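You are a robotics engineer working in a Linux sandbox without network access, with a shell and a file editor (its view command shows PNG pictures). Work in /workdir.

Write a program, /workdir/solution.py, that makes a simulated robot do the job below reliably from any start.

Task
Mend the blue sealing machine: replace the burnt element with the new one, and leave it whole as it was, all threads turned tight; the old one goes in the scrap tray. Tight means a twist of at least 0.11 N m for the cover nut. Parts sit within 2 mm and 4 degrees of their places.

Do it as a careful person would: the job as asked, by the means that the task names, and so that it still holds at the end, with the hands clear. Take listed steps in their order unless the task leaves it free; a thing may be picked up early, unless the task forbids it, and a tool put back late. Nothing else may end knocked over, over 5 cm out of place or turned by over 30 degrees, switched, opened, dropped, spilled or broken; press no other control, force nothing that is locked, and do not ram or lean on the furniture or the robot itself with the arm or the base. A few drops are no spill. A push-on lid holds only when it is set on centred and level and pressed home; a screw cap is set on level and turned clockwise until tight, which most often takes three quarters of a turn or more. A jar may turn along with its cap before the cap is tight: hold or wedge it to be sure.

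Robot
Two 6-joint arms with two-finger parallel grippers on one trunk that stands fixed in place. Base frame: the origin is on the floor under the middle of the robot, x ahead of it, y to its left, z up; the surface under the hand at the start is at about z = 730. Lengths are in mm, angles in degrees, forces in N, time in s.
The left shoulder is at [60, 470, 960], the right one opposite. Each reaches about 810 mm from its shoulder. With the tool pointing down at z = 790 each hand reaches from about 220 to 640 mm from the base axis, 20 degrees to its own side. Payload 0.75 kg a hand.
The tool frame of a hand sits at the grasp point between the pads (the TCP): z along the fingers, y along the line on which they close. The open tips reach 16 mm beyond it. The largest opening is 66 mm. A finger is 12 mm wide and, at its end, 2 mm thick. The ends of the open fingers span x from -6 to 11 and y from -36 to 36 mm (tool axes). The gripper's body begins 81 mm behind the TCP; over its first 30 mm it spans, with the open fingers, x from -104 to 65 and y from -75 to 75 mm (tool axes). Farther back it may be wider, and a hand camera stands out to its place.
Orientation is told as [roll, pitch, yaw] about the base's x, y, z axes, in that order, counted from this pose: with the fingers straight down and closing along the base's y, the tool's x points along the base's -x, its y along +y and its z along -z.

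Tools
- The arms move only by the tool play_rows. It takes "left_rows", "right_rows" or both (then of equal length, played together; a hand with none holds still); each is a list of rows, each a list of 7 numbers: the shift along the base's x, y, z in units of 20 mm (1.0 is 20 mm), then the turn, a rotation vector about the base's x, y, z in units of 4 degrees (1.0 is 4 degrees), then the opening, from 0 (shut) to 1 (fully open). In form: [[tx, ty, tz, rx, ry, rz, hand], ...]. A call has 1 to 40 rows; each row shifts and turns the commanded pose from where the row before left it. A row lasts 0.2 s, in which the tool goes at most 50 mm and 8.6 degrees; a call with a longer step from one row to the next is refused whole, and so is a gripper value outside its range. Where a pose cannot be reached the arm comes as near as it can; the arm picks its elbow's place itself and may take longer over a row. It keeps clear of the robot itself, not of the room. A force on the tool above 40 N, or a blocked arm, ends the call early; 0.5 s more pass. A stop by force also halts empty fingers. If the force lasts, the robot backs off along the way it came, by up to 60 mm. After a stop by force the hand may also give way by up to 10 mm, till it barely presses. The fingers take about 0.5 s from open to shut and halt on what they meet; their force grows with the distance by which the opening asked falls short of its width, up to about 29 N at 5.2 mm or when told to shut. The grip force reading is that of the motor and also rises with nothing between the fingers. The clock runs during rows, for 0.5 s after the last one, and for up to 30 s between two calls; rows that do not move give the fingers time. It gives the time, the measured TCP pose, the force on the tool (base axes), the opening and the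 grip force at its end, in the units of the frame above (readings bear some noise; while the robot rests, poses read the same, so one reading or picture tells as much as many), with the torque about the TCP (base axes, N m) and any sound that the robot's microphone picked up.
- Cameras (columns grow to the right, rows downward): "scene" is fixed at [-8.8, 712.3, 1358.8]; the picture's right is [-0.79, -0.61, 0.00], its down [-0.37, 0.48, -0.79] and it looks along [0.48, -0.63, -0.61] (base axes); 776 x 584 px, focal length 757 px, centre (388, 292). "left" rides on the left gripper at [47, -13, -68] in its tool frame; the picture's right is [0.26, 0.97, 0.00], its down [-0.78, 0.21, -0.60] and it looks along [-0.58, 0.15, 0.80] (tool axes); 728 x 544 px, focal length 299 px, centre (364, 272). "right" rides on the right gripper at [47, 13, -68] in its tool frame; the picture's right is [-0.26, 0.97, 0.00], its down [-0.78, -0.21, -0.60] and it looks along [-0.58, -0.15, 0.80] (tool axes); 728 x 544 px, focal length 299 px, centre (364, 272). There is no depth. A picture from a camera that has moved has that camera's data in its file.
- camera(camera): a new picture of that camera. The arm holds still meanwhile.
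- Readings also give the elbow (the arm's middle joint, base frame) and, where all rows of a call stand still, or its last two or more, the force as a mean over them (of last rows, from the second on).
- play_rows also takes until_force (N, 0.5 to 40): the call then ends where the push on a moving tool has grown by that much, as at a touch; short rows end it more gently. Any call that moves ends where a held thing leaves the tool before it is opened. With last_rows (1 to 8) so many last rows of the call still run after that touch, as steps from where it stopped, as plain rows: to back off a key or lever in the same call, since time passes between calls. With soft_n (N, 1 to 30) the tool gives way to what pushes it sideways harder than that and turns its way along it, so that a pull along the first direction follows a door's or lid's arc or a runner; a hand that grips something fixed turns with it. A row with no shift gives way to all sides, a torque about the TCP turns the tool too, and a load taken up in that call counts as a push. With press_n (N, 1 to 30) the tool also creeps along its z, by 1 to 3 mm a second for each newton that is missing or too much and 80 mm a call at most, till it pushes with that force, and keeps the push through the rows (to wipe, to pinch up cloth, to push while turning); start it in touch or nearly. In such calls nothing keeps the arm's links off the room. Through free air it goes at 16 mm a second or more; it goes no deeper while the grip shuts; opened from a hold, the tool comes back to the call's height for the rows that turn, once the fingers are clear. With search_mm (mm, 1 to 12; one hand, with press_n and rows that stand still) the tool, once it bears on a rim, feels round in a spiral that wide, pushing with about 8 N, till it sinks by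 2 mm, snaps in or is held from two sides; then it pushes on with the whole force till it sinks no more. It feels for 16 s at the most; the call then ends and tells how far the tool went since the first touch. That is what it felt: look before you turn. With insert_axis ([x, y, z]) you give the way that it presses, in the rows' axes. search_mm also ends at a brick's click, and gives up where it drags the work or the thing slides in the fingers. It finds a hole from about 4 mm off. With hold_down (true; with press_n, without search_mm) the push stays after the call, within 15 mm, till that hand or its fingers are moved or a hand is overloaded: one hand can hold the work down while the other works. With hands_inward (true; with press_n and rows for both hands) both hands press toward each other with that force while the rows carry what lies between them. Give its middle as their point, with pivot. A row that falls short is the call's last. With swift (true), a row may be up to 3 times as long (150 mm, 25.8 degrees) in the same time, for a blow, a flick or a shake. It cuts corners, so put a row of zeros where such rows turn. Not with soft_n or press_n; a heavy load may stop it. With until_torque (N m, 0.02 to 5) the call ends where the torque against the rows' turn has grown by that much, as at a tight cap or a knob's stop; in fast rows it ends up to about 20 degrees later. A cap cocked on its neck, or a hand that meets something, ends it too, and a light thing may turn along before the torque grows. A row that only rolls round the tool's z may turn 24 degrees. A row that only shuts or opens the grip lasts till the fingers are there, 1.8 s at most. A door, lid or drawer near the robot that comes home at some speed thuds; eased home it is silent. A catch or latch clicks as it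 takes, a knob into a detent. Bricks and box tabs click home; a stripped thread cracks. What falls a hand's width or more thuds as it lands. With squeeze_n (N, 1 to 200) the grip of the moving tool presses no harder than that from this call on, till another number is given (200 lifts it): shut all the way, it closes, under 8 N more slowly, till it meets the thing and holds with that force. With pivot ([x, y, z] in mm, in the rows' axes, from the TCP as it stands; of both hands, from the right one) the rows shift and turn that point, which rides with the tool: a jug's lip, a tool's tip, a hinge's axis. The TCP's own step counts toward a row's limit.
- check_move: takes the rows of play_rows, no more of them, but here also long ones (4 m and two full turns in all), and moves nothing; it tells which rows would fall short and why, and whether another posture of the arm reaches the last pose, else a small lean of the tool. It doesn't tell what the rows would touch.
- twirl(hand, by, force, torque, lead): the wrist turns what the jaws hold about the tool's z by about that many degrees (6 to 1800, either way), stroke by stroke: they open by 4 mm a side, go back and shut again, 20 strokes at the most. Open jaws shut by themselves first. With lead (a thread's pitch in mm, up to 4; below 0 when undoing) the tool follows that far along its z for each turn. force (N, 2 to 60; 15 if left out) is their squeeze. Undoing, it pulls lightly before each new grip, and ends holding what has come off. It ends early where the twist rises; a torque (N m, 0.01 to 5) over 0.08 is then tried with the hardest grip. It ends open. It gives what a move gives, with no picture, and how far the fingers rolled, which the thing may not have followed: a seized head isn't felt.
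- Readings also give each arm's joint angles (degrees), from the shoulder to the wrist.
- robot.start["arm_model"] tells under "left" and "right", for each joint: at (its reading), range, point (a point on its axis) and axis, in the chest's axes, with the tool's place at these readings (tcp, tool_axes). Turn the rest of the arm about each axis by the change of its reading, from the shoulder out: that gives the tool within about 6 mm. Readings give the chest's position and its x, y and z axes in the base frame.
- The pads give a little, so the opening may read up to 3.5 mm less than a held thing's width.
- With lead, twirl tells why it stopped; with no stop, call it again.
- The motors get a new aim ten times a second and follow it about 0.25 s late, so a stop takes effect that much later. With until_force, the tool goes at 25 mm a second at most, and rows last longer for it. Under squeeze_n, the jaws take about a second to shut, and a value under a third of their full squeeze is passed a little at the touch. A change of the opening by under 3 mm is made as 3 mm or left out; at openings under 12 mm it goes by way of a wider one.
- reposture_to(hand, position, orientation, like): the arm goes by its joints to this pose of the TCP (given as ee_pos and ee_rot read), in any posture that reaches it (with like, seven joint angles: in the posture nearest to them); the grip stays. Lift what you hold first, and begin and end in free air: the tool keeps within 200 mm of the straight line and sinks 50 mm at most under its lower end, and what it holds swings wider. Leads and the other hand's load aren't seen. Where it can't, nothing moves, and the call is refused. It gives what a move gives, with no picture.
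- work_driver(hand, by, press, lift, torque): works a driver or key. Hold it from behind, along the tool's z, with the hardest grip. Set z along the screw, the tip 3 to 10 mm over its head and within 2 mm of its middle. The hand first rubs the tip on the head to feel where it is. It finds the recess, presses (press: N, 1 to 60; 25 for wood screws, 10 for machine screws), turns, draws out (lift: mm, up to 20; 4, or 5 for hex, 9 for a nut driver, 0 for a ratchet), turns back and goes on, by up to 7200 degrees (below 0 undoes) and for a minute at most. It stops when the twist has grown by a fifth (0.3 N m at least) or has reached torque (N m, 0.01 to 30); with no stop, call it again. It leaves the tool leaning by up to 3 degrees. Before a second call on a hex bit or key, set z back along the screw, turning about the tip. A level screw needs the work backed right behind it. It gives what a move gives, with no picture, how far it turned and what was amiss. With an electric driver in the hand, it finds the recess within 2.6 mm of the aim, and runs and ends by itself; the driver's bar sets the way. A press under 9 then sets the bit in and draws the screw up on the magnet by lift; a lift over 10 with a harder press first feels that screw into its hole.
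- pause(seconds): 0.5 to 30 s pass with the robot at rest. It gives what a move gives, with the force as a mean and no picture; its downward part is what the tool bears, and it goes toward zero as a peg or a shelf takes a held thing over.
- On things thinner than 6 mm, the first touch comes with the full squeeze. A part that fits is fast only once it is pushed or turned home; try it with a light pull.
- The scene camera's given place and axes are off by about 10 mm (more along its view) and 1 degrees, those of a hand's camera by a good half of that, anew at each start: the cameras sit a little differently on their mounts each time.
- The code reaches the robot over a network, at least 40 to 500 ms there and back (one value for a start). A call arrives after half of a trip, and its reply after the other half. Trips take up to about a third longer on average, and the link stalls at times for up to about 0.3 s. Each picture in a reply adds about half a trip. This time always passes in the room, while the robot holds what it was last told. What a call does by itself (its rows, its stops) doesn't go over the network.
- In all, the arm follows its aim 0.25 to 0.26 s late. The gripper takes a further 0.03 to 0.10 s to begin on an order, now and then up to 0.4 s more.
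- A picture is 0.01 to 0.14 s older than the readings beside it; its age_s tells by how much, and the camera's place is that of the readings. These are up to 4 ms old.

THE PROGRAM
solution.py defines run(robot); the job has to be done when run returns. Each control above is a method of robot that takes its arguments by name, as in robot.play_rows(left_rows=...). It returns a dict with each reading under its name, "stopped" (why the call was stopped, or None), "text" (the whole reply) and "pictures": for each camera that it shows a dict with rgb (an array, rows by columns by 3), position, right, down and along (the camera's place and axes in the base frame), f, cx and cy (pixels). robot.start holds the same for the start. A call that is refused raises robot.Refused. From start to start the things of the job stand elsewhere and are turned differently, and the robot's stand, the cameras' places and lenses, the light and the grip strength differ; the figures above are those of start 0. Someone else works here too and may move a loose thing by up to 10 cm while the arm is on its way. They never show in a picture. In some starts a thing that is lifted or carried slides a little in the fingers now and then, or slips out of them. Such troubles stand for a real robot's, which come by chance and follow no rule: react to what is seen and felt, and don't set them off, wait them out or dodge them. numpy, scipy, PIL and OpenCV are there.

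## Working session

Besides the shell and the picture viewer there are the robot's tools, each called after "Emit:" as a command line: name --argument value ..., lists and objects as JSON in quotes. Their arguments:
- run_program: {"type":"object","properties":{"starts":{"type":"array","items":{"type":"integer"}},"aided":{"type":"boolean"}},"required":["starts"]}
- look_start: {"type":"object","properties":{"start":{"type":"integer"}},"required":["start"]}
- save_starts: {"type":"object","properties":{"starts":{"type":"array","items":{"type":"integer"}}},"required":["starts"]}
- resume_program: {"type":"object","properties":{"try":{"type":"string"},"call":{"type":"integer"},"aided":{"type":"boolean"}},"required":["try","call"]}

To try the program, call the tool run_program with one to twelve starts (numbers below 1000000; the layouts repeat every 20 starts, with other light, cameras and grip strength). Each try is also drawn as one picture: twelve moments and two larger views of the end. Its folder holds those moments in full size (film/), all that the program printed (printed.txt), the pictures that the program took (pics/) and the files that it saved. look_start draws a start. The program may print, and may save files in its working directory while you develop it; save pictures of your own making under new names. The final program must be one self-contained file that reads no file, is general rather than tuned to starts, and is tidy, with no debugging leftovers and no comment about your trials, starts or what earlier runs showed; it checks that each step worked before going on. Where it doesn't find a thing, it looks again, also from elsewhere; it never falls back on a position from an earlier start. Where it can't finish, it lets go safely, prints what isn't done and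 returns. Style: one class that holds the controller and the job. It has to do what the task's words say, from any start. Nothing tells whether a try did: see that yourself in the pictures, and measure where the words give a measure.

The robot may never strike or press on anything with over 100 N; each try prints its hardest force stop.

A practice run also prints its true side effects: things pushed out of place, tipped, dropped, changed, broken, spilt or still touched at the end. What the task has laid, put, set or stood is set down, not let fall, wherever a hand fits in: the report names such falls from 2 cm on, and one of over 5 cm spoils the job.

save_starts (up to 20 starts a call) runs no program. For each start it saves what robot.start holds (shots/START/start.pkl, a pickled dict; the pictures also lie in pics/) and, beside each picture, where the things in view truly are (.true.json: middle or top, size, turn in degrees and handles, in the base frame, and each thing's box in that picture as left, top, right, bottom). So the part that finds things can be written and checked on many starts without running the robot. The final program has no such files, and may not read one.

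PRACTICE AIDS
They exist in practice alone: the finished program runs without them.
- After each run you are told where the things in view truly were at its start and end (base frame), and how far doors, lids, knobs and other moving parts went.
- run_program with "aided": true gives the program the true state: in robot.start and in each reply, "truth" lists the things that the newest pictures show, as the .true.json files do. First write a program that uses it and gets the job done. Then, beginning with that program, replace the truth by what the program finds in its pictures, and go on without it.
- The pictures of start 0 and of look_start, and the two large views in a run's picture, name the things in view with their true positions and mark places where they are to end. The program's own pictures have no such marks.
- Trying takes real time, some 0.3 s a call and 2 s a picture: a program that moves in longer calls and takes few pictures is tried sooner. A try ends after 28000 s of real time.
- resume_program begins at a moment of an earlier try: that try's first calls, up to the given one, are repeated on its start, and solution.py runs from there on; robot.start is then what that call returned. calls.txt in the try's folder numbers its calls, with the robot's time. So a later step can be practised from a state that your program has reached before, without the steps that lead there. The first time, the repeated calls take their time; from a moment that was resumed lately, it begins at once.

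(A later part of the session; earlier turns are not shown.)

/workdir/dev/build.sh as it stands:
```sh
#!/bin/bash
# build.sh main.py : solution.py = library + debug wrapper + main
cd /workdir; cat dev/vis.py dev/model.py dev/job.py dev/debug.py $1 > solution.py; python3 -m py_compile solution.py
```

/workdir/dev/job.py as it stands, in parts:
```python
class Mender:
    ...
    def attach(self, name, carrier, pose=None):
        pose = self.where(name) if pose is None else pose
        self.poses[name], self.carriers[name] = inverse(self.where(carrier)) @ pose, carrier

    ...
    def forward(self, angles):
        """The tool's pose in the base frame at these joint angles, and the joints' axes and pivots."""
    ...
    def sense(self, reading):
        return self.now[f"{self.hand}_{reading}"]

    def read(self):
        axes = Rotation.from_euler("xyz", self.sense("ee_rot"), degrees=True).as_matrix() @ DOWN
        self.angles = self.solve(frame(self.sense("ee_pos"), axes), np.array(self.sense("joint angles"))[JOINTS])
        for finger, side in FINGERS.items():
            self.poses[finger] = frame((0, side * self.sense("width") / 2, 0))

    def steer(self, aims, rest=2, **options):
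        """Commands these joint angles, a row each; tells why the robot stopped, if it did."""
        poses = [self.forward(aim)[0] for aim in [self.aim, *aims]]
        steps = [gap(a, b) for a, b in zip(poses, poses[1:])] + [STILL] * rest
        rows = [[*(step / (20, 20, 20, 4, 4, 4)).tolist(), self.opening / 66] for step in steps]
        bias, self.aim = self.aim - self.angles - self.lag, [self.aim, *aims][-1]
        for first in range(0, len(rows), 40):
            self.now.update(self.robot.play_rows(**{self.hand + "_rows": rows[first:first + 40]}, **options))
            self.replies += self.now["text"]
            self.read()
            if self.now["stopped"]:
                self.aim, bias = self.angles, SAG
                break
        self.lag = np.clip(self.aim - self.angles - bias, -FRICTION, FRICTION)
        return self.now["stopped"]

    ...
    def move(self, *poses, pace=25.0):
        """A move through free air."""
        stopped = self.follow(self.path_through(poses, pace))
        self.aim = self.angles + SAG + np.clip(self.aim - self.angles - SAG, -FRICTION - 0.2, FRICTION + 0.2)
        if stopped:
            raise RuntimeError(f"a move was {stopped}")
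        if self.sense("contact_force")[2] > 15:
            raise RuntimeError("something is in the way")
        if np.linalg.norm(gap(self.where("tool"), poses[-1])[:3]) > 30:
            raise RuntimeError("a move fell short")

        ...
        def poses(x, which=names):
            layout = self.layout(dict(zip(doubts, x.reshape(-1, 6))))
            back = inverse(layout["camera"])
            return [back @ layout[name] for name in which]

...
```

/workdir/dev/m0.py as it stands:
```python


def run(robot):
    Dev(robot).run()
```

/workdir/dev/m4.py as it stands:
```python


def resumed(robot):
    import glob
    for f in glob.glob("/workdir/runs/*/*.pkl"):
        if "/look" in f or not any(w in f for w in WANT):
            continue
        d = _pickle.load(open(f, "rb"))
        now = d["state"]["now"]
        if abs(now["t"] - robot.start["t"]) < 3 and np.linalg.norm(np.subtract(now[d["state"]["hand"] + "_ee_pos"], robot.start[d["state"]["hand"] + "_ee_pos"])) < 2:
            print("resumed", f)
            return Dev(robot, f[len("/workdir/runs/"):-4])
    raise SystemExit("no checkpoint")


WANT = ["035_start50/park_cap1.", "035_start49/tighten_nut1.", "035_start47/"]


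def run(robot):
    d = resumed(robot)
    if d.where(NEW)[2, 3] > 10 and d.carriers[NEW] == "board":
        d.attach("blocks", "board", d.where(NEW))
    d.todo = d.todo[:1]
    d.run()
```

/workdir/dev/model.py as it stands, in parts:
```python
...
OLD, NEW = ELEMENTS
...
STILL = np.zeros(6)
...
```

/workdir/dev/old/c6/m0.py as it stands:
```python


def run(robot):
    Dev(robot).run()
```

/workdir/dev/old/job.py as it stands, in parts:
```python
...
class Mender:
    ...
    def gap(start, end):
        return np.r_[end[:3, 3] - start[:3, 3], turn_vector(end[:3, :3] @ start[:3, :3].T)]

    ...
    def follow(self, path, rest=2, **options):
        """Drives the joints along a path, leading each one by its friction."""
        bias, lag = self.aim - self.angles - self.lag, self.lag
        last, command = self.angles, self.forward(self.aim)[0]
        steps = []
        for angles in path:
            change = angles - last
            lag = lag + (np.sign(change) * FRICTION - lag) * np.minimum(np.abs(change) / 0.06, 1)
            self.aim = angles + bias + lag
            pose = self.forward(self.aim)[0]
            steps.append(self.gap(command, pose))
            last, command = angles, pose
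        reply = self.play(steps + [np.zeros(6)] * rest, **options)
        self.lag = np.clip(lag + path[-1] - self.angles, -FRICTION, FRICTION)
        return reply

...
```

```bash
cd /workdir; grep -E "stopped" runs/037_start47/log.txt runs/035_start47/log.txt | cut -c1-170| head; python3 - <<'E'
j=open('dev/job.py').read()
def rep(s,a,b):
    assert s.count(a)==1,(a,s.count(a)); return s.replace(a,b)
j=rep(j,'''        poses = [self.forward(aim)[0] for aim in [self.aim, *aims]]
        steps = [gap(a, b) for a, b in zip(poses, poses[1:])] + [STILL] * rest
        rows = [[*(step / (20, 20, 20, 4, 4, 4)).tolist(), self.opening / 66] for step in steps]
''','''        steps = []
        for last, aim in zip([self.aim, *aims], aims):
            step = gap(self.forward(last)[0], self.forward(aim)[0])
            widest = 23 if np.array_equal(last[:5], aim[:5]) else 8.2
            count = int(max(np.linalg.norm(step[:3]) / 48, np.linalg.norm(step[3:]) / widest)) + 1
            steps += [step / count] * count
        rows = [[*(step / (20, 20, 20, 4, 4, 4)).tolist(), self.opening / 66] for step in steps + [STILL] * rest]
''')
j=rep(j,'''self.sense("contact_force")[2] > 15''','''self.sense("contact_force")[2] > 12''')
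open('dev/job.py','w').write(j)
m=open('dev/m4.py').read()
m=rep(m,'''    d.todo = d.todo[:1]''','''    elif "blocks" not in d.carriers:
        d.attach("blocks", "board", d.rooms[NEW])
    d.todo = d.todo[:1]''')
m=rep(m,'"035_start50/park_cap1."','"035_start50/"')
open('dev/m4.py','w').write(m)
E
bash dev/build.sh dev/m4.py; grep -E "^ +\. " runs/035_*/log.txt | sed -E 's/.*F=\[([^]]*)\].*/\1/' | awk -F, '{b=int($3/2)*2; h[b]++} END{for(k in h) print k,h[k]}' | sort -n | tr '\n' ';'
```

```text
runs/035_start47/log.txt:   [135] stopped in row 7 (right hand): the force on the tool passed its limit at 42 N (the readings are from after the stop); the commanded pose
runs/035_start47/log.txt:   [442] stopped in row 3 (right hand): the force on the tool passed its limit at 40 N (the readings are from after the stop); the commanded pose
runs/035_start47/log.txt:== MISHAP fit ('cap 2',) RuntimeError('a move was stopped in row 3 (right hand): the force on the tool passed its limit at 40 N (the readings are
runs/035_start47/log.txt:   [455] stopped in row 3 (right hand): the force on the tool passed its limit at 40 N (the readings are from after the stop); the commanded pose
runs/035_start47/log.txt:== MISHAP fit ('cap 2',) RuntimeError('a move was stopped in row 3 (right hand): the force on the tool passed its limit at 40 N (the readings are
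runs/035_start47/log.txt:   [466] stopped in row 3 (right hand): the force on the tool passed its limit at 40 N (the readings are from after the stop); the commanded pose
runs/035_start47/log.txt:== MISHAP fit ('cap 2',) RuntimeError('a move was stopped in row 3 (right hand): the force on the tool passed its limit at 40 N (the readings are
runs/035_start47/log.txt:   [477] stopped in row 3 (right hand): the force on the tool passed its limit at 40 N (the readings are from after the stop); the commanded pose
runs/035_start47/log.txt:== MISHAP fit ('cap 2',) RuntimeError('a move was stopped in row 3 (right hand): the force on the tool passed its limit at 40 N (the readings are
runs/035_start47/log.txt:   [490] stopped in row 3 (right hand): the force on the tool passed its limit at 42 N (the readings are from after the stop); the commanded pose
-20 1;-18 1;-16 2;-14 2;-12 2;-10 2;-8 10;-6 65;-4 834;-2 921;0 3172;2 1294;4 334;6 67;8 40;10 46;12 29;14 12;16 6;18 4;20 1;22 1;24 1;26 2;28 3;30 2;
```

Emit:
resume_program --try "035_start49" --call 623 --aided true

```text
start 49: the program ran to its end; ended at 1504 s after 159 calls; force stops 0; side effects: none; picture: runs/039_start49/film.png
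truly, at the start (base frame, mm): new element middle [265.0, 300.0, 756.0], turned -90.0 degrees; non-stick cover middle [380.0, 190.0, 803.0], turned -90.0 degrees; terminal cap middle [380.0, 278.0, 815.0], turned -90.0 degrees; terminal cap middle [380.0, 102.0, 815.0], turned -90.0 degrees; cover nut middle [352.0, 232.0, 807.0], turned -90.0 degrees; cover nut middle [408.0, 148.0, 807.0], turned -90.0 degrees; burnt element middle [380.0, 190.0, 805.0], turned -90.0 degrees; scrap tray top [260.0, 20.0, 744.0], turned -90.0 degrees; blue sealing machine middle [376.0, 190.0, 794.0], turned -90.0 degrees; sealer repair work board middle [305.0, 170.0, 742.0], turned -90.0 degrees; sealer repair leaflet middle [613.0, 214.0, 863.0], turned -92.0 degrees; sealing machine arm middle [380.0, -62.0, 843.0], turned to 178.0 degrees (shut 0.0, open 178.0)
truly, at the end (base frame, mm): new element middle [369.0, 194.0, 805.0], turned -85.0 degrees; non-stick cover middle [368.0, 195.0, 803.0], turned -85.0 degrees; terminal cap middle [362.0, 282.0, 815.0], turned -87.0 degrees; terminal cap middle [376.0, 106.0, 815.0], turned -89.0 degrees; cover nut middle [337.0, 234.0, 807.0], turned 121.0 degrees; cover nut middle [400.0, 155.0, 807.0], turned 89.0 degrees; blue sealing machine middle [364.0, 194.0, 794.0], turned -85.0 degrees; sealer repair work board middle [305.0, 170.0, 742.0], turned -90.0 degrees; sealing machine arm middle [389.0, -58.0, 843.0], turned to 178.0 degrees (shut 0.0, open 178.0); scrap tray middle [260.0, 20.0, 751.0], turned -90.0 degrees; sealer repair leaflet middle [613.0, 214.0, 863.0], turned -92.0 degrees
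truly, parts that move: sealing machine arm turns from 0 (shut) to 178 (open) degrees: 178 at the start, 178 to 178 on the way, 178 at the end
resumed /workdir/runs/035_start49/tighten_nut1.pkl
The sealer is mended.
```

Emit:
resume_program --try "035_start47" --call 430 --aided true

```text
start 47: the program ran to its end; ended at 854 s after 32 calls; force stops 0; side effects: none; picture: runs/040_start47/film.png
truly, at the start (base frame, mm): new element middle [315.0, -50.0, 756.0], turned -90.0 degrees; non-stick cover middle [430.0, -160.0, 803.0], turned -90.0 degrees; terminal cap middle [430.0, -72.0, 815.0], turned -90.0 degrees; terminal cap middle [430.0, -248.0, 815.0], turned -90.0 degrees; cover nut middle [402.0, -118.0, 807.0], turned -90.0 degrees; cover nut middle [458.0, -202.0, 807.0], turned -90.0 degrees; burnt element middle [430.0, -160.0, 805.0], turned -90.0 degrees; scrap tray top [310.0, -330.0, 744.0], turned -90.0 degrees; sealing machine arm middle [430.0, -412.0, 843.0], turned to 178.0 degrees (shut 0.0, open 178.0); scrap tray middle [310.0, -330.0, 751.0], turned -90.0 degrees; blue sealing machine middle [426.0, -160.0, 794.0], turned -90.0 degrees; sealer repair work board middle [355.0, -180.0, 742.0], turned -90.0 degrees; sealer repair leaflet middle [673.0, -128.0, 863.0], turned -95.0 degrees
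truly, at the end (base frame, mm): new element middle [417.0, -161.0, 805.0], turned -84.0 degrees; non-stick cover middle [342.0, -543.0, 746.0], turned -84.0 degrees; terminal cap middle [409.0, -73.0, 815.0], turned -84.0 degrees; terminal cap middle [426.0, -248.0, 815.0], turned 177.0 degrees; cover nut middle [351.0, -90.0, 748.0], turned 131.0 degrees; cover nut middle [274.0, -162.0, 748.0], turned 145.0 degrees; burnt element middle [310.0, -328.0, 746.0], turned -89.0 degrees; scrap tray top [310.0, -330.0, 744.0], turned -90.0 degrees; blue sealing machine middle [413.0, -161.0, 794.0], turned -84.0 degrees; sealer repair work board middle [355.0, -180.0, 742.0], turned -90.0 degrees; sealing machine arm middle [443.0, -412.0, 843.0], turned to 178.0 degrees (shut 0.0, open 178.0); scrap tray middle [310.0, -330.0, 751.0], turned -90.0 degrees; sealer repair leaflet middle [673.0, -128.0, 863.0], turned -95.0 degrees; kitchen scale tare button middle [514.0, 445.0, 779.0], slid to -0.0 (shut 0.0, open 2.0); marker pen middle [510.0, 630.0, 769.0], turned -172.0 degrees; kitchen scale middle [600.0, 500.0, 769.0], turned -90.0 degrees
truly, parts that move: sealing machine arm turns from 0 (shut) to 178 (open) degrees: 178 at the start, 178 to 178 on the way, 178 at the end; kitchen scale tare button slides from 0 (shut) to 2 (open) mm: -0 at the start, -0 to -0 on the way, -0 at the end
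resumed /workdir/runs/035_start47/mishap1.pkl
The sealer is mended.
```

```bash
cd /workdir; grep -B14 -A8 "\[135\] stopped" runs/035_start47/log.txt | cut -c1-190; grep -vE "^look" runs/039_start49/log.txt | grep -E "rise|wrench|stopped|==" | cut -c1-150
```

```text
      . [121] t=249.6 p=[-21.98  41.9  114.3 ] yaw=-0.8 tilt=[0.62 0.1 ] F=[-0.7, 0.2, 2.8] M=[-0.02, 0.04, -0.08] w=33.4 g=0.0 lag=[ 0.4   0.52  0.97 -0.08 -0.17  0.25]
look 30 [122] board:0.79/234[0.15 0.12 0.2 ] sealer:0.79/234[-0.45 -0.17  0.12]
      . [123] t=251.2 p=[-24.33  41.99 101.95] yaw=-0.4 tilt=[0.37 0.1 ] F=[0.7, 0.3, 3.4] M=[-0.12, 0.01, -0.12] w=33.4 g=0.1 lag=[ 0.48  0.59  0.57  0.24 -0.03 -0.21]
      . [124] t=252.5 p=[-25.87  42.31 100.91] yaw=0.0 tilt=[-0.02  0.31] F=[0.7, 0.3, 3.5] M=[0.03, -0.11, -0.09] w=33.4 g=0.0 lag=[ 0.52  0.62  0.37 -0.04  0.31  0.06]
look 31 [125] board:0.81/191[0.08 0.12 0.08] sealer:0.81/191[-0.27 -0.34 -0.59]
      . [126] t=254.1 p=[-26.38  41.57  86.87] yaw=-0.1 tilt=[ 0.17 -0.04] F=[1.0, -0.2, 2.8] M=[-0.04, 0.12, 0.01] w=33.4 g=0.2 lag=[ 0.38  0.73  0.2  -0.09  0.41  0.43]
look 32 [127] board:0.83/184[-0.04 -0.    0.09] sealer:0.83/184[ 0.02 -0.05 -0.  ]
      . [128] t=255.9 p=[-27.01  41.87  87.14] yaw=-0.1 tilt=[ 0.29 -0.03] F=[-1.8, -2.4, 3.3] M=[0.11, 0.03, 0.06] w=21.0 g=25.0 lag=[0.24 0.76 0.16 0.07 0.33 0.2 ]
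      . [129] t=258.8 p=[-29.73  39.92  99.96] yaw=-0.1 tilt=[-0.14 -0.5 ] F=[0.9, -1.4, -5.6] M=[0.09, -0.06, 0.06] w=21.0 g=25.2 lag=[ 0.17 -0.64 -0.67  0.15  0.3   0.02]
look 33 [130] board:0.72/116[ 0.21  0.08 -0.04] sealer:0.72/116[-0.35 -0.33 -0.09]
      . [131] t=262.8 p=[-52.94  74.43  44.58] yaw=-5.4 tilt=[0.87 0.44] F=[-1.0, -1.5, 10.3] M=[0.07, -0.01, 0.07] w=21.0 g=25.0 lag=[-0.02  1.16  0.22 -0.05  0.16  0.2 ]
look 34 [132] board:0.44/45[-0.2   0.01 -0.02] sealer:0.44/45[-0.24 -0.46  0.48] nut 1:0.70/62[-0.15  0.17 -0.17]
      . [133] t=264.3 p=[-56.52  76.07  35.63] yaw=-4.5 tilt=[0.32 0.58] F=[-6.5, -3.0, 18.2] M=[0.41, -0.29, 0.06] w=20.8 g=25.4 lag=[-0.59  1.74  0.31 -0.29 -0.41  0.42]
      . [134] t=265.6 p=[-57.27  76.63  33.42] yaw=-4.5 tilt=[0.31 0.47] F=[-10.1, -7.6, 26.7] M=[0.74, -0.47, 0.24] w=20.8 g=24.9 lag=[-1.13  1.45  0.45 -0.71 -0.66  1.06]
   [135] stopped in row 7 (right hand): the force on the tool passed its limit at 42 N (the readings are from after the stop); the commanded pose is now the measured one
      . [135] t=267.7 p=[-57.76  76.76  33.5 ] yaw=-4.8 tilt=[0.41 0.44] F=[0.8, 2.6, -0.2] M=[-0.08, -0.01, -0.04] w=21.0 g=24.7 lag=[0.   0.68 0.5  0.   0.   0.  ]
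      . [136] t=268.9 p=[-57.64  76.93  33.49] yaw=-4.8 tilt=[0.51 0.43] F=[0.7, 2.0, -2.3] M=[-0.08, 0.06, 0.05] w=21.0 g=24.9 lag=[-0.04 -0.    0.    0.1   0.06 -0.1 ]
      . [137] t=270.4 p=[-57.67  76.82  33.97] yaw=-4.7 tilt=[0.6  0.32] F=[1.7, 1.8, -2.6] M=[-0.05, 0.04, 0.07] w=31.5 g=0.1 lag=[-0.09  0.06 -0.01  0.28 -0.01 -0.16]
      . [138] t=272.3 p=[-54.46  80.85  60.22] yaw=-4.6 tilt=[1.18 1.04] F=[-0.4, -0.3, -4.5] M=[0.05, -0.08, -0.05] w=31.9 g=0.1 lag=[-0.08 -0.52  0.35  0.21  0.2  -0.16]
look 35 [139] board:0.75/158[-0.04 -0.04 -0.07] sealer:0.59/87[-0.95  0.8  -0.69] nut 1:0.96/72[-5.09  6.39 -0.04]
   truth new(315,-50,756;-90;0) cover(418,-161,803;-84;0) cap(409,-73,815;-84;0) cap(427,-248,815;-84;0) nut(351,-90,748;131;0) nut(450,-200,807;-84;0) old(418,-161,805;-84;0) sealer(413,-16
== checkpoint park_nut1 139 272.3
      . [140] t=274.8 p=[-52.36  83.68 149.62] yaw=-4.4 tilt=[1.64 1.63] F=[-0.2, -0.7, -4.4] M=[0.05, -0.05, -0.06] w=31.9 g=0.1 lag=[ 0.   -0.51  0.34  0.25  0.11 -0.17]
   rise 5.89 [[338.0, 233.0, 807.0, 121.0, 0], [400.0, 154.0, 813.0, 135.0, 0]] [[365.0, 193.0, 794.0, -85.0, 0]]
   rise 5.31 [[338.0, 233.0, 807.0, 121.0, 0], [400.0, 154.0, 813.0, 162.0, 0]] [[365.0, 193.0, 794.0, -85.0, 0]]
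   rise 4.30 [[338.0, 233.0, 807.0, 121.0, 0], [400.0, 154.0, 812.0, -172.0, 0]] [[365.0, 193.0, 794.0, -85.0, 0]]
   rise 3.29 [[338.0, 233.0, 807.0, 121.0, 0], [400.0, 154.0, 811.0, -144.0, 0]] [[365.0, 193.0, 794.0, -85.0, 0]]
   rise 2.45 [[338.0, 233.0, 807.0, 121.0, 0], [400.0, 154.0, 810.0, -107.0, 0]] [[365.0, 193.0, 794.0, -85.0, 0]]
   rise 1.43 [[338.0, 233.0, 807.0, 121.0, 0], [400.0, 154.0, 809.0, -81.0, 0]] [[365.0, 193.0, 794.0, -85.0, 0]]
   rise 0.60 [[338.0, 233.0, 807.0, 121.0, 0], [400.0, 154.0, 808.0, -43.0, 0]] [[364.0, 193.0, 794.0, -85.0, 0]]
   wrench -80 False [-0.25  0.35 22.94]
   wrench -80 False [ 0.85  1.15 23.59]
   [758] stopped in row 25 (left hand): the torque grew by the amount asked; the commanded pose is now the measured one
   wrench -80 True [ 1.68 -0.32 24.58]
   wrench -24 False [ 1.86 -0.17 23.67]
   wrench -24 False [ 1.36 -0.18 24.41]
== checkpoint tighten_nut2 781 1500.4
```

```bash
cd /workdir; bash dev/build.sh dev/m0.py; mkdir -p dev/old/c8a; cp dev/*.py dev/old/c8a/
```

```text
(no output)
```

Emit:
run_program --starts '[51,52,53,54,55,56,57,59,67,68,70,78]' --aided true

```text
start 51: the program ran to its end; ended at 1605 s after 757 calls; force stops 0; side effects: none; picture: runs/041_start51/film.png
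truly, at the start (base frame, mm): new element middle [265.0, 300.0, 756.0], turned -90.0 degrees; non-stick cover middle [380.0, 190.0, 803.0], turned -90.0 degrees; terminal cap middle [380.0, 278.0, 815.0], turned -90.0 degrees; terminal cap middle [380.0, 102.0, 815.0], turned -90.0 degrees; cover nut middle [352.0, 232.0, 807.0], turned -90.0 degrees; cover nut middle [408.0, 148.0, 807.0], turned -90.0 degrees; burnt element middle [380.0, 190.0, 805.0], turned -90.0 degrees; scrap tray top [260.0, 20.0, 744.0], turned -90.0 degrees; sealing machine arm middle [380.0, -62.0, 843.0], turned to 178.0 degrees (shut 0.0, open 178.0); scrap tray middle [260.0, 20.0, 751.0], turned -90.0 degrees; blue sealing machine middle [376.0, 190.0, 794.0], turned -90.0 degrees; sealer repair work board middle [305.0, 170.0, 742.0], turned -90.0 degrees; sealer repair leaflet middle [629.0, 224.0, 863.0], turned -86.0 degrees; kitchen scale tare button middle [464.0, 795.0, 779.0], slid to -0.0 (shut 0.0, open 2.0)
truly, at the end (base frame, mm): new element middle [378.0, 192.0, 805.0], turned -90.0 degrees; non-stick cover middle [379.0, 193.0, 803.0], turned -90.0 degrees; terminal cap middle [377.0, 280.0, 815.0], turned -89.0 degrees; terminal cap middle [379.0, 104.0, 815.0], turned -67.0 degrees; cover nut middle [350.0, 234.0, 807.0], turned 117.0 degrees; cover nut middle [406.0, 150.0, 807.0], turned 33.0 degrees; burnt element middle [258.0, 20.0, 746.0], turned -90.0 degrees; scrap tray top [260.0, 20.0, 744.0], turned -90.0 degrees; blue sealing machine middle [374.0, 192.0, 794.0], turned -90.0 degrees; sealer repair work board middle [305.0, 170.0, 742.0], turned -90.0 degrees; sealing machine arm middle [380.0, -61.0, 843.0], turned to 178.0 degrees (shut 0.0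, open 178.0); scrap tray middle [260.0, 20.0, 751.0], turned -90.0 degrees; sealer repair leaflet middle [629.0, 224.0, 863.0], turned -86.0 degrees
truly, parts that move: sealing machine arm turns from 0 (shut) to 178 (open) degrees: 178 at the start, 178 to 178 on the way, 178 at the end; kitchen scale tare button slides from 0 (shut) to 2 (open) mm: -0 at the start, -0 to -0 on the way, -0 at the end
The sealer is mended.

start 52: the program ran to its end; ended at 1339 s after 715 calls; force stops 0; side effects: none; picture: runs/041_start52/film.png
truly, at the start (base frame, mm): new element middle [265.0, 300.0, 756.0], turned -90.0 degrees; non-stick cover middle [380.0, 190.0, 803.0], turned -90.0 degrees; terminal cap middle [380.0, 278.0, 815.0], turned -90.0 degrees; terminal cap middle [380.0, 102.0, 815.0], turned -90.0 degrees; cover nut middle [352.0, 232.0, 807.0], turned -90.0 degrees; cover nut middle [408.0, 148.0, 807.0], turned -90.0 degrees; burnt element middle [380.0, 190.0, 805.0], turned -90.0 degrees; scrap tray top [260.0, 20.0, 744.0], turned -90.0 degrees; sealing machine arm middle [380.0, -62.0, 843.0], turned to 178.0 degrees (shut 0.0, open 178.0); scrap tray middle [260.0, 20.0, 751.0], turned -90.0 degrees; blue sealing machine middle [376.0, 190.0, 794.0], turned -90.0 degrees; sealer repair work board middle [305.0, 170.0, 742.0], turned -90.0 degrees; sealer repair leaflet middle [633.0, 169.0, 863.0], turned -91.0 degrees
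truly, at the end (base frame, mm): new element middle [379.0, 191.0, 805.0], turned -89.0 degrees; non-stick cover middle [379.0, 190.0, 803.0], turned -90.0 degrees; terminal cap middle [378.0, 279.0, 815.0], turned -88.0 degrees; terminal cap middle [379.0, 103.0, 815.0], turned -90.0 degrees; cover nut middle [350.0, 233.0, 807.0], turned 88.0 degrees; cover nut middle [407.0, 149.0, 807.0], turned 68.0 degrees; burnt element middle [261.0, 18.0, 746.0], turned -90.0 degrees; scrap tray top [260.0, 20.0, 744.0], turned -90.0 degrees; blue sealing machine middle [374.0, 191.0, 794.0], turned -89.0 degrees; sealer repair work board middle [305.0, 170.0, 742.0], turned -90.0 degrees; sealing machine arm middle [381.0, -61.0, 843.0], turned to 178.0 degrees (shut 0.0, open 178.0); scrap tray middle [260.0, 20.0, 751.0], turned -90.0 degrees; sealer repair leaflet middle [633.0, 169.0, 863.0], turned -91.0 degrees
truly, parts that move: sealing machine arm turns from 0 (shut) to 178 (open) degrees: 178 at the start, 178 to 178 on the way, 178 at the end; kitchen scale tare button slides from 0 (shut) to 2 (open) mm: -0 at the start, -0 to -0 on the way, -0 at the end
The sealer is mended.

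start 53: the program ran to its end; ended at 1463 s after 720 calls; force stops 0; side effects: none; picture: runs/041_start53/film.png
truly, at the start (base frame, mm): new element middle [265.0, 300.0, 756.0], turned -90.0 degrees; non-stick cover middle [380.0, 190.0, 803.0], turned -90.0 degrees; terminal cap middle [380.0, 278.0, 815.0], turned -90.0 degrees; terminal cap middle [380.0, 102.0, 815.0], turned -90.0 degrees; cover nut middle [352.0, 232.0, 807.0], turned -90.0 degrees; cover nut middle [408.0, 148.0, 807.0], turned -90.0 degrees; burnt element middle [380.0, 190.0, 805.0], turned -90.0 degrees; scrap tray top [260.0, 20.0, 744.0], turned -90.0 degrees; sealing machine arm middle [380.0, -63.0, 843.0], turned to 178.0 degrees (shut 0.0, open 178.0); scrap tray middle [260.0, 20.0, 751.0], turned -90.0 degrees; blue sealing machine middle [376.0, 190.0, 794.0], turned -90.0 degrees; sealer repair work board middle [305.0, 170.0, 742.0], turned -90.0 degrees; sealer repair leaflet middle [643.0, 154.0, 863.0], turned -80.0 degrees
truly, at the end (base frame, mm): new element middle [376.0, 194.0, 805.0], turned -88.0 degrees; non-stick cover middle [376.0, 193.0, 803.0], turned -88.0 degrees; terminal cap middle [373.0, 282.0, 815.0], turned -88.0 degrees; terminal cap middle [379.0, 106.0, 815.0], turned -115.0 degrees; cover nut middle [346.0, 235.0, 807.0], turned 105.0 degrees; cover nut middle [405.0, 153.0, 807.0], turned -95.0 degrees; burnt element middle [261.0, 18.0, 746.0], turned -90.0 degrees; scrap tray top [260.0, 20.0, 744.0], turned -90.0 degrees; blue sealing machine middle [371.0, 193.0, 794.0], turned -88.0 degrees; sealer repair work board middle [305.0, 170.0, 742.0], turned -90.0 degrees; sealing machine arm middle [384.0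, -59.0, 843.0], turned to 178.0 degrees (shut 0.0, open 178.0); scrap tray middle [260.0, 20.0, 751.0], turned -90.0 degrees; sealer repair leaflet middle [643.0, 154.0, 863.0], turned -80.0 degrees
truly, parts that move: sealing machine arm turns from 0 (shut) to 178 (open) degrees: 178 at the start, 178 to 178 on the way, 178 at the end; kitchen scale tare button slides from 0 (shut) to 2 (open) mm: -0 at the start, -0 to -0 on the way, -0 at the end
The sealer is mended.

start 54: the program ran to its end; ended at 1456 s after 727 calls; force stops 0; side effects: none; picture: runs/041_start54/film.png
truly, at the start (base frame, mm): new element middle [265.0, 300.0, 756.0], turned -90.0 degrees; non-stick cover middle [380.0, 190.0, 803.0], turned -90.0 degrees; terminal cap middle [380.0, 278.0, 815.0], turned -90.0 degrees; terminal cap middle [380.0, 102.0, 815.0], turned -90.0 degrees; cover nut middle [352.0, 232.0, 807.0], turned -90.0 degrees; cover nut middle [408.0, 148.0, 807.0], turned -90.0 degrees; burnt element middle [380.0, 190.0, 805.0], turned -90.0 degrees; sealing machine arm middle [380.0, -63.0, 843.0], turned to 178.0 degrees (shut 0.0, open 178.0); scrap tray middle [260.0, 20.0, 751.0], turned -90.0 degrees; blue sealing machine middle [376.0, 190.0, 794.0], turned -90.0 degrees; sealer repair work board middle [305.0, 170.0, 742.0], turned -90.0 degrees; sealer repair leaflet middle [600.0, 150.0, 863.0], turned -90.0 degrees
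truly, at the end (base frame, mm): new element middle [378.0, 191.0, 805.0], turned -89.0 degrees; non-stick cover middle [378.0, 191.0, 803.0], turned -89.0 degrees; terminal cap middle [376.0, 280.0, 815.0], turned -90.0 degrees; terminal cap middle [379.0, 104.0, 815.0], turned -89.0 degrees; cover nut middle [348.0, 233.0, 807.0], turned 104.0 degrees; cover nut middle [406.0, 150.0, 807.0], turned 111.0 degrees; blue sealing machine middle [373.0, 191.0, 794.0], turned -89.0 degrees; sealer repair work board middle [305.0, 170.0, 742.0], turned -90.0 degrees; sealing machine arm middle [381.0, -61.0, 843.0], turned to 178.0 degrees (shut 0.0, open 178.0); sealer repair leaflet middle [600.0, 150.0, 863.0], turned -90.0 degrees; scrap tray middle [260.0, 20.0, 751.0], turned -90.0 degrees
truly, parts that move: sealing machine arm turns from 0 (shut) to 178 (open) degrees: 178 at the start, 178 to 178 on the way, 178 at the end; kitchen scale tare button slides from 0 (shut) to 2 (open) mm: -0 at the start, -0 to -0 on the way, -0 at the end
The sealer is mended.

start 55: the program ran to its end; ended at 1463 s after 738 calls; force stops 0; side effects: none; picture: runs/041_start55/film.png
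truly, at the start (base frame, mm): new element middle [265.0, 300.0, 756.0], turned -90.0 degrees; non-stick cover middle [380.0, 190.0, 803.0], turned -90.0 degrees; terminal cap middle [380.0, 278.0, 815.0], turned -90.0 degrees; terminal cap middle [380.0, 102.0, 815.0], turned -90.0 degrees; cover nut middle [352.0, 232.0, 807.0], turned -90.0 degrees; cover nut middle [408.0, 148.0, 807.0], turned -90.0 degrees; burnt element middle [380.0, 190.0, 805.0], turned -90.0 degrees; scrap tray top [260.0, 20.0, 744.0], turned -90.0 degrees; sealing machine arm middle [380.0, -63.0, 843.0], turned to 178.0 degrees (shut 0.0, open 178.0); scrap tray middle [260.0, 20.0, 751.0], turned -90.0 degrees; blue sealing machine middle [376.0, 190.0, 794.0], turned -90.0 degrees; sealer repair work board middle [305.0, 170.0, 742.0], turned -90.0 degrees; sealer repair leaflet middle [630.0, 228.0, 863.0], turned -99.0 degrees
truly, at the end (base frame, mm): new element middle [378.0, 193.0, 805.0], turned -89.0 degrees; non-stick cover middle [378.0, 194.0, 803.0], turned -90.0 degrees; terminal cap middle [378.0, 281.0, 815.0], turned -73.0 degrees; terminal cap middle [379.0, 105.0, 815.0], turned -90.0 degrees; cover nut middle [350.0, 235.0, 807.0], turned 109.0 degrees; cover nut middle [407.0, 151.0, 807.0], turned 110.0 degrees; burnt element middle [262.0, 17.0, 746.0], turned -90.0 degrees; scrap tray top [260.0, 20.0, 744.0], turned -90.0 degrees; blue sealing machine middle [374.0, 193.0, 794.0], turned -90.0 degrees; sealer repair work board middle [305.0, 170.0, 742.0], turned -90.0 degrees; sealing machine arm middle [380.0, -59.0, 843.0], turned to 178.0 degrees (shut 0.0, open 178.0); scrap tray middle [260.0, 20.0, 751.0], turned -90.0 degrees; sealer repair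 leaflet middle [630.0, 228.0, 863.0], turned -99.0 degrees
truly, parts that move: sealing machine arm turns from 0 (shut) to 178 (open) degrees: 178 at the start, 178 to 178 on the way, 178 at the end; kitchen scale tare button slides from 0 (shut) to 2 (open) mm: -0 at the start, -0 to -0 on the way, -0 at the end
mishap t=522 call 267 park cover a part slipped out of the fingers
The sealer is mended.

start 56: the program ran to its end; ended at 1308 s after 717 calls; force stops 0; side effects: none; picture: runs/041_start56/film.png
truly, at the start (base frame, mm): new element middle [265.0, 300.0, 756.0], turned -90.0 degrees; non-stick cover middle [380.0, 190.0, 803.0], turned -90.0 degrees; terminal cap middle [380.0, 278.0, 815.0], turned -90.0 degrees; terminal cap middle [380.0, 102.0, 815.0], turned -90.0 degrees; cover nut middle [352.0, 232.0, 807.0], turned -90.0 degrees; cover nut middle [408.0, 148.0, 807.0], turned -90.0 degrees; burnt element middle [380.0, 190.0, 805.0], turned -90.0 degrees; scrap tray top [260.0, 20.0, 744.0], turned -90.0 degrees; sealing machine arm middle [380.0, -62.0, 843.0], turned to 178.0 degrees (shut 0.0, open 178.0); scrap tray middle [260.0, 20.0, 751.0], turned -90.0 degrees; blue sealing machine middle [376.0, 190.0, 794.0], turned -90.0 degrees; sealer repair work board middle [305.0, 170.0, 742.0], turned -90.0 degrees; sealer repair leaflet middle [623.0, 157.0, 863.0], turned -91.0 degrees
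truly, at the end (base frame, mm): new element middle [378.0, 191.0, 805.0], turned -89.0 degrees; non-stick cover middle [378.0, 193.0, 803.0], turned -89.0 degrees; terminal cap middle [377.0, 280.0, 815.0], turned -89.0 degrees; terminal cap middle [379.0, 104.0, 815.0], turned -114.0 degrees; cover nut middle [350.0, 233.0, 807.0], turned 109.0 degrees; cover nut middle [407.0, 150.0, 807.0], turned 69.0 degrees; burnt element middle [261.0, 21.0, 746.0], turned -90.0 degrees; scrap tray top [260.0, 20.0, 744.0], turned -90.0 degrees; blue sealing machine middle [374.0, 192.0, 794.0], turned -89.0 degrees; sealer repair work board middle [305.0, 170.0, 742.0], turned -90.0 degrees; sealing machine arm middle [381.0, -61.0, 843.0], turned to 178.0 degrees (shut 0.0, open 178.0); scrap tray middle [260.0, 20.0, 751.0], turned -90.0 degrees; sealer repair leaflet middle [623.0, 157.0, 863.0], turned -91.0 degrees
truly, parts that move: sealing machine arm turns from 0 (shut) to 178 (open) degrees: 178 at the start, 178 to 178 on the way, 178 at the end; kitchen scale tare button slides from 0 (shut) to 2 (open) mm: -0 at the start, -0 to -0 on the way, -0 at the end
The sealer is mended.

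start 57: the program ran to its end; ended at 1564 s after 818 calls; force stops 0; side effects: none; picture: runs/041_start57/film.png
truly, at the start (base frame, mm): new element middle [265.0, 300.0, 756.0], turned -90.0 degrees; non-stick cover middle [380.0, 190.0, 803.0], turned -90.0 degrees; terminal cap middle [380.0, 278.0, 815.0], turned -90.0 degrees; terminal cap middle [380.0, 102.0, 815.0], turned -90.0 degrees; cover nut middle [352.0, 232.0, 807.0], turned -90.0 degrees; cover nut middle [408.0, 148.0, 807.0], turned -90.0 degrees; burnt element middle [380.0, 190.0, 805.0], turned -90.0 degrees; scrap tray top [260.0, 20.0, 744.0], turned -90.0 degrees; sealing machine arm middle [380.0, -63.0, 843.0], turned to 178.0 degrees (shut 0.0, open 178.0); scrap tray middle [260.0, 20.0, 751.0], turned -90.0 degrees; blue sealing machine middle [376.0, 190.0, 794.0], turned -90.0 degrees; sealer repair work board middle [305.0, 170.0, 742.0], turned -90.0 degrees; sealer repair leaflet middle [634.0, 166.0, 863.0], turned -95.0 degrees
truly, at the end (base frame, mm): new element middle [380.0, 190.0, 805.0], turned -89.0 degrees; non-stick cover middle [381.0, 192.0, 803.0], turned -89.0 degrees; terminal cap middle [378.0, 279.0, 815.0], turned -89.0 degrees; terminal cap middle [381.0, 103.0, 815.0], turned -89.0 degrees; cover nut middle [351.0, 232.0, 807.0], turned 115.0 degrees; cover nut middle [408.0, 149.0, 807.0], turned 111.0 degrees; burnt element middle [262.0, 18.0, 746.0], turned -89.0 degrees; scrap tray top [260.0, 20.0, 744.0], turned -90.0 degrees; blue sealing machine middle [375.0, 191.0, 794.0], turned -89.0 degrees; sealer repair work board middle [305.0, 170.0, 742.0], turned -90.0 degrees; sealing machine arm middle [383.0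, -62.0, 843.0], turned to 178.0 degrees (shut 0.0, open 178.0); scrap tray middle [260.0, 20.0, 751.0], turned -90.0 degrees; sealer repair leaflet middle [634.0, 166.0, 863.0], turned -95.0 degrees
truly, parts that move: sealing machine arm turns from 0 (shut) to 178 (open) degrees: 178 at the start, 178 to 178 on the way, 178 at the end; kitchen scale tare button slides from 0 (shut) to 2 (open) mm: -0 at the start, -0 to -0 on the way, -0 at the end
mishap t=1185 call 642 tighten nut 2 the nut 2 is not on its stud
mishap t=1209 call 656 tighten nut 2 the nut 2 is not on its stud
mishap t=1233 call 670 tighten nut 2 the nut 2 is not on its stud
mishap t=1257 call 684 tighten nut 2 the nut 2 is not on its stud
mishap t=1295 call 706 tighten nut 2 the nut 2 is not on its stud
The sealer is mended.

start 59: the program ran to its end; ended at 1345 s after 719 calls; force stops 0; side effects: none; picture: runs/041_start59/film.png
truly, at the start (base frame, mm): new element middle [315.0, -50.0, 756.0], turned -90.0 degrees; non-stick cover middle [430.0, -160.0, 803.0], turned -90.0 degrees; terminal cap middle [430.0, -72.0, 815.0], turned -90.0 degrees; terminal cap middle [430.0, -248.0, 815.0], turned -90.0 degrees; cover nut middle [402.0, -118.0, 807.0], turned -90.0 degrees; cover nut middle [458.0, -202.0, 807.0], turned -90.0 degrees; burnt element middle [430.0, -160.0, 805.0], turned -90.0 degrees; scrap tray top [310.0, -330.0, 744.0], turned -90.0 degrees; sealing machine arm middle [430.0, -413.0, 843.0], turned to 178.0 degrees (shut 0.0, open 178.0); blue sealing machine middle [425.0, -160.0, 794.0], turned -90.0 degrees; scrap tray middle [310.0, -330.0, 751.0], turned -90.0 degrees; sealer repair work board middle [355.0, -180.0, 742.0],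 turned -90.0 degrees; sealer repair leaflet middle [680.0, -131.0, 863.0], turned -95.0 degrees
truly, at the end (base frame, mm): new element middle [418.0, -163.0, 805.0], turned -84.0 degrees; non-stick cover middle [418.0, -163.0, 803.0], turned -85.0 degrees; terminal cap middle [409.0, -75.0, 815.0], turned -69.0 degrees; terminal cap middle [427.0, -250.0, 815.0], turned -83.0 degrees; cover nut middle [386.0, -124.0, 807.0], turned 131.0 degrees; cover nut middle [450.0, -202.0, 807.0], turned 97.0 degrees; burnt element middle [307.0, -330.0, 746.0], turned -90.0 degrees; scrap tray top [310.0, -330.0, 744.0], turned -90.0 degrees; blue sealing machine middle [413.0, -163.0, 794.0], turned -84.0 degrees; sealer repair work board middle [355.0, -180.0, 742.0], turned -90.0 degrees; sealing machine arm middle [444.0, -414.0, 843.0], turned to 178.0 degrees (shut 0.0, open 178.0); scrap tray middle [310.0, -330.0, 751.0], turned -90.0 degrees; sealer repair leaflet middle [680.0, -131.0, 863.0], turned -95.0 degrees; kitchen scale tare button middle [514.0, 445.0, 779.0], slid to -0.0 (shut 0.0, open 2.0); marker pen middle [510.0, 630.0, 769.0], turned -172.0 degrees; kitchen scale middle [600.0, 500.0, 769.0], turned -90.0 degrees
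truly, parts that move: sealing machine arm turns from 0 (shut) to 178 (open) degrees: 178 at the start, 178 to 178 on the way, 178 at the end; kitchen scale tare button slides from 0 (shut) to 2 (open) mm: -0 at the start, -0 to -0 on the way, -0 at the end
The sealer is mended.

start 67: the program ran to its end; ended at 763 s after 367 calls; force stops 0; side effects: none; picture: runs/041_start67/film.png
truly, at the start (base frame, mm): new element middle [315.0, -50.0, 756.0], turned -90.0 degrees; non-stick cover middle [430.0, -160.0, 803.0], turned -90.0 degrees; terminal cap middle [430.0, -72.0, 815.0], turned -90.0 degrees; terminal cap middle [430.0, -248.0, 815.0], turned -90.0 degrees; cover nut middle [402.0, -118.0, 807.0], turned -90.0 degrees; cover nut middle [458.0, -202.0, 807.0], turned -90.0 degrees; burnt element middle [430.0, -160.0, 805.0], turned -90.0 degrees; scrap tray top [310.0, -330.0, 744.0], turned -90.0 degrees; blue sealing machine middle [425.0, -160.0, 794.0], turned -90.0 degrees; sealer repair work board middle [355.0, -180.0, 742.0], turned -90.0 degrees; sealing machine arm middle [430.0, -413.0, 843.0], turned to 178.0 degrees (shut 0.0, open 178.0); scrap tray middle [310.0, -330.0, 751.0], turned -90.0 degrees; sealer repair leaflet middle [673.0, -128.0, 863.0], turned -95.0 degrees
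truly, at the end (base frame, mm): new element middle [315.0, -50.0, 756.0], turned -90.0 degrees; non-stick cover middle [424.0, -160.0, 803.0], turned -88.0 degrees; terminal cap middle [420.0, -72.0, 815.0], turned -87.0 degrees; terminal cap middle [428.0, -248.0, 815.0], turned -87.0 degrees; cover nut middle [308.0, -552.0, 748.0], turned 149.0 degrees; cover nut middle [274.0, -170.0, 748.0], turned 102.0 degrees; burnt element middle [424.0, -160.0, 805.0], turned -87.0 degrees; scrap tray top [310.0, -330.0, 744.0], turned -90.0 degrees; sealing machine arm middle [435.0, -413.0, 843.0], turned to 178.0 degrees (shut 0.0, open 178.0); blue sealing machine middle [420.0, -160.0, 794.0], turned -87.0 degrees; sealer repair leaflet middle [673.0, -128.0, 863.0], turned -95.0 degrees; scrap tray middle [310.0, -330.0, 751.0], turned -90.0 degrees; sealer repair work board middle [355.0, -180.0, 742.0], turned -90.0 degrees; kitchen scale middle [600.0, 500.0, 769.0], turned -90.0 degrees
truly, parts that move: sealing machine arm turns from 0 (shut) to 178 (open) degrees: 178 at the start, 178 to 178 on the way, 178 at the end; kitchen scale tare button slides from 0 (shut) to 2 (open) mm: -0 at the start, -0 to -0 on the way, -0 at the end
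mishap t=503 call 246 park nut 2 there is no room for the nut 2
mishap t=564 call 275 park nut 2 there is no room for the nut 2
mishap t=657 call 325 park cover there is no room for the cover
mishap t=678 call 333 park cover there is no room for the cover
mishap t=699 call 341 park cover there is no room for the cover
mishap t=719 call 349 park cover there is no room for the cover
mishap t=740 call 357 park cover there is no room for the cover
mishap t=760 call 365 park cover there is no room for the cover
Stopped because there is no room for the cover. Not done: park cover; park cap 1; park cap 2; scrap old element; fit new element; fit cap 1; fit cap 2; fit cover; tighten nut 1; tighten nut 2; inspect sealer

start 68: the program ran to its end; ended at 1479 s after 767 calls; force stops 0; side effects: none; picture: runs/041_start68/film.png
truly, at the start (base frame, mm): new element middle [315.0, -50.0, 756.0], turned -90.0 degrees; non-stick cover middle [430.0, -160.0, 803.0], turned -90.0 degrees; terminal cap middle [430.0, -72.0, 815.0], turned -90.0 degrees; terminal cap middle [430.0, -248.0, 815.0], turned -90.0 degrees; cover nut middle [402.0, -118.0, 807.0], turned -90.0 degrees; cover nut middle [458.0, -202.0, 807.0], turned -90.0 degrees; burnt element middle [430.0, -160.0, 805.0], turned -90.0 degrees; scrap tray top [310.0, -330.0, 744.0], turned -90.0 degrees; sealing machine arm middle [430.0, -412.0, 843.0], turned to 178.0 degrees (shut 0.0, open 178.0); blue sealing machine middle [426.0, -160.0, 794.0], turned -90.0 degrees; sealer repair work board middle [355.0, -180.0, 742.0], turned -90.0 degrees; scrap tray middle [310.0, -330.0, 751.0], turned -90.0 degrees; sealer repair leaflet middle [691.0, -180.0, 863.0], turned -99.0 degrees
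truly, at the end (base frame, mm): new element middle [421.0, -162.0, 805.0], turned -86.0 degrees; non-stick cover middle [421.0, -162.0, 803.0], turned -86.0 degrees; terminal cap middle [415.0, -74.0, 815.0], turned -87.0 degrees; terminal cap middle [427.0, -249.0, 815.0], turned -87.0 degrees; cover nut middle [390.0, -122.0, 807.0], turned 117.0 degrees; cover nut middle [452.0, -201.0, 807.0], turned 105.0 degrees; burnt element middle [309.0, -330.0, 746.0], turned -90.0 degrees; scrap tray top [310.0, -330.0, 744.0], turned -90.0 degrees; blue sealing machine middle [417.0, -162.0, 794.0], turned -86.0 degrees; sealer repair work board middle [355.0, -180.0, 742.0], turned -90.0 degrees; sealing machine arm middle [439.0, -413.0, 843.0], turned to 178.0 degrees (shut 0.0, open 178.0); scrap tray middle [310.0, -330.0, 751.0], turned -90.0 degrees; sealer repair leaflet middle [691.0, -180.0, 863.0], turned -99.0 degrees; marker pen middle [510.0, 630.0, 769.0], turned -172.0 degrees; kitchen scale middle [600.0, 500.0, 769.0], turned -90.0 degrees
truly, parts that move: sealing machine arm turns from 0 (shut) to 178 (open) degrees: 178 at the start, 178 to 178 on the way, 178 at the end; kitchen scale tare button slides from 0 (shut) to 2 (open) mm: -0 at the start, -0 to -0 on the way, -0 at the end
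mishap t=576 call 311 park cap 2 there is no room for the cap 2
mishap t=603 call 321 park cap 2 there is no room for the cap 2
mishap t=630 call 331 park cap 2 there is no room for the cap 2
mishap t=658 call 341 park cap 2 there is no room for the cap 2
mishap t=685 call 351 park cap 2 there is no room for the cap 2
The sealer is mended.

start 70: the program ran to its end; ended at 1419 s after 749 calls; force stops 0; side effects: none; picture: runs/041_start70/film.png
truly, at the start (base frame, mm): new element middle [315.0, -50.0, 756.0], turned -90.0 degrees; non-stick cover middle [430.0, -160.0, 803.0], turned -90.0 degrees; terminal cap middle [430.0, -72.0, 815.0], turned -90.0 degrees; terminal cap middle [430.0, -248.0, 815.0], turned -90.0 degrees; cover nut middle [402.0, -118.0, 807.0], turned -90.0 degrees; cover nut middle [458.0, -202.0, 807.0], turned -90.0 degrees; burnt element middle [430.0, -160.0, 805.0], turned -90.0 degrees; scrap tray top [310.0, -330.0, 744.0], turned -90.0 degrees; sealing machine arm middle [430.0, -413.0, 843.0], turned to 178.0 degrees (shut 0.0, open 178.0); blue sealing machine middle [425.0, -160.0, 794.0], turned -90.0 degrees; sealer repair work board middle [355.0, -180.0, 742.0], turned -90.0 degrees; scrap tray middle [310.0, -330.0, 751.0], turned -90.0 degrees; sealer repair leaflet middle [695.0, -189.0, 863.0], turned -98.0 degrees
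truly, at the end (base frame, mm): new element middle [414.0, -162.0, 805.0], turned -82.0 degrees; non-stick cover middle [414.0, -162.0, 803.0], turned -83.0 degrees; terminal cap middle [402.0, -75.0, 815.0], turned -83.0 degrees; terminal cap middle [425.0, -250.0, 815.0], turned -84.0 degrees; cover nut middle [380.0, -124.0, 807.0], turned 111.0 degrees; cover nut middle [447.0, -200.0, 807.0], turned 114.0 degrees; burnt element middle [310.0, -331.0, 746.0], turned -90.0 degrees; scrap tray top [310.0, -330.0, 744.0], turned -90.0 degrees; blue sealing machine middle [409.0, -163.0, 794.0], turned -82.0 degrees; sealer repair work board middle [355.0, -180.0, 742.0], turned -90.0 degrees; sealing machine arm middle [447.0, -413.0, 843.0], turned to 178.0 degrees (shut 0.0, open 178.0); scrap tray middle [310.0, -330.0, 751.0], turned -90.0 degrees; kitchen scale tare button middle [514.0, 445.0, 779.0], slid to -0.0 (shut 0.0, open 2.0); sealer repair leaflet middle [695.0, -189.0, 863.0], turned -98.0 degrees; marker pen middle [510.0, 630.0, 769.0], turned -172.0 degrees; kitchen scale middle [600.0, 500.0, 769.0], turned -90.0 degrees
truly, parts that move: sealing machine arm turns from 0 (shut) to 178 (open) degrees: 178 at the start, 178 to 178 on the way, 178 at the end; kitchen scale tare button slides from 0 (shut) to 2 (open) mm: -0 at the start, -0 to -0 on the way, -0 at the end
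The sealer is mended.

start 78: the program ran to its end; ended at 680 s after 304 calls; force stops 0; side effects: none; picture: runs/041_start78/film.png
truly, at the start (base frame, mm): new element middle [315.0, -50.0, 756.0], turned -90.0 degrees; non-stick cover middle [430.0, -160.0, 803.0], turned -90.0 degrees; terminal cap middle [430.0, -72.0, 815.0], turned -90.0 degrees; terminal cap middle [430.0, -248.0, 815.0], turned -90.0 degrees; cover nut middle [402.0, -118.0, 807.0], turned -90.0 degrees; cover nut middle [458.0, -202.0, 807.0], turned -90.0 degrees; burnt element middle [430.0, -160.0, 805.0], turned -90.0 degrees; scrap tray top [310.0, -330.0, 744.0], turned -90.0 degrees; sealing machine arm middle [430.0, -413.0, 843.0], turned to 178.0 degrees (shut 0.0, open 178.0); blue sealing machine middle [425.0, -160.0, 794.0], turned -90.0 degrees; sealer repair work board middle [355.0, -180.0, 742.0], turned -90.0 degrees; scrap tray middle [310.0, -330.0, 751.0], turned -90.0 degrees; sealer repair leaflet middle [675.0, -180.0, 863.0], turned -83.0 degrees
truly, at the end (base frame, mm): new element middle [315.0, -50.0, 756.0], turned -90.0 degrees; non-stick cover middle [422.0, -161.0, 803.0], turned -86.0 degrees; terminal cap middle [417.0, -73.0, 815.0], turned -86.0 degrees; terminal cap middle [428.0, -249.0, 815.0], turned -86.0 degrees; cover nut middle [272.0, -149.0, 748.0], turned 127.0 degrees; cover nut middle [311.0, -538.0, 748.0], turned 151.0 degrees; burnt element middle [422.0, -161.0, 805.0], turned -86.0 degrees; scrap tray top [310.0, -330.0, 744.0], turned -90.0 degrees; sealing machine arm middle [438.0, -413.0, 843.0], turned to 178.0 degrees (shut 0.0, open 178.0); sealer repair leaflet middle [675.0, -180.0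, 863.0], turned -83.0 degrees; blue sealing machine middle [418.0, -161.0, 794.0], turned -86.0 degrees; scrap tray middle [310.0, -330.0, 751.0], turned -90.0 degrees; sealer repair work board middle [355.0, -180.0, 742.0], turned -90.0 degrees; marker pen middle [510.0, 630.0, 769.0], turned -172.0 degrees; kitchen scale middle [600.0, 500.0, 769.0], turned -90.0 degrees
truly, parts that move: sealing machine arm turns from 0 (shut) to 178 (open) degrees: 178 at the start, 178 to 178 on the way, 178 at the end; kitchen scale tare button slides from 0 (shut) to 2 (open) mm: -0 at the start, -0 to -0 on the way, -0 at the end
mishap t=567 call 262 park cover there is no room for the cover
mishap t=589 call 270 park cover there is no room for the cover
mishap t=610 call 278 park cover there is no room for the cover
mishap t=632 call 286 park cover there is no room for the cover
mishap t=654 call 294 park cover there is no room for the cover
mishap t=676 call 302 park cover there is no room for the cover
Stopped because there is no room for the cover. Not done: park cover; park cap 1; park cap 2; scrap old element; fit new element; fit cap 1; fit cap 2; fit cover; tighten nut 1; tighten nut 2; inspect sealer
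```

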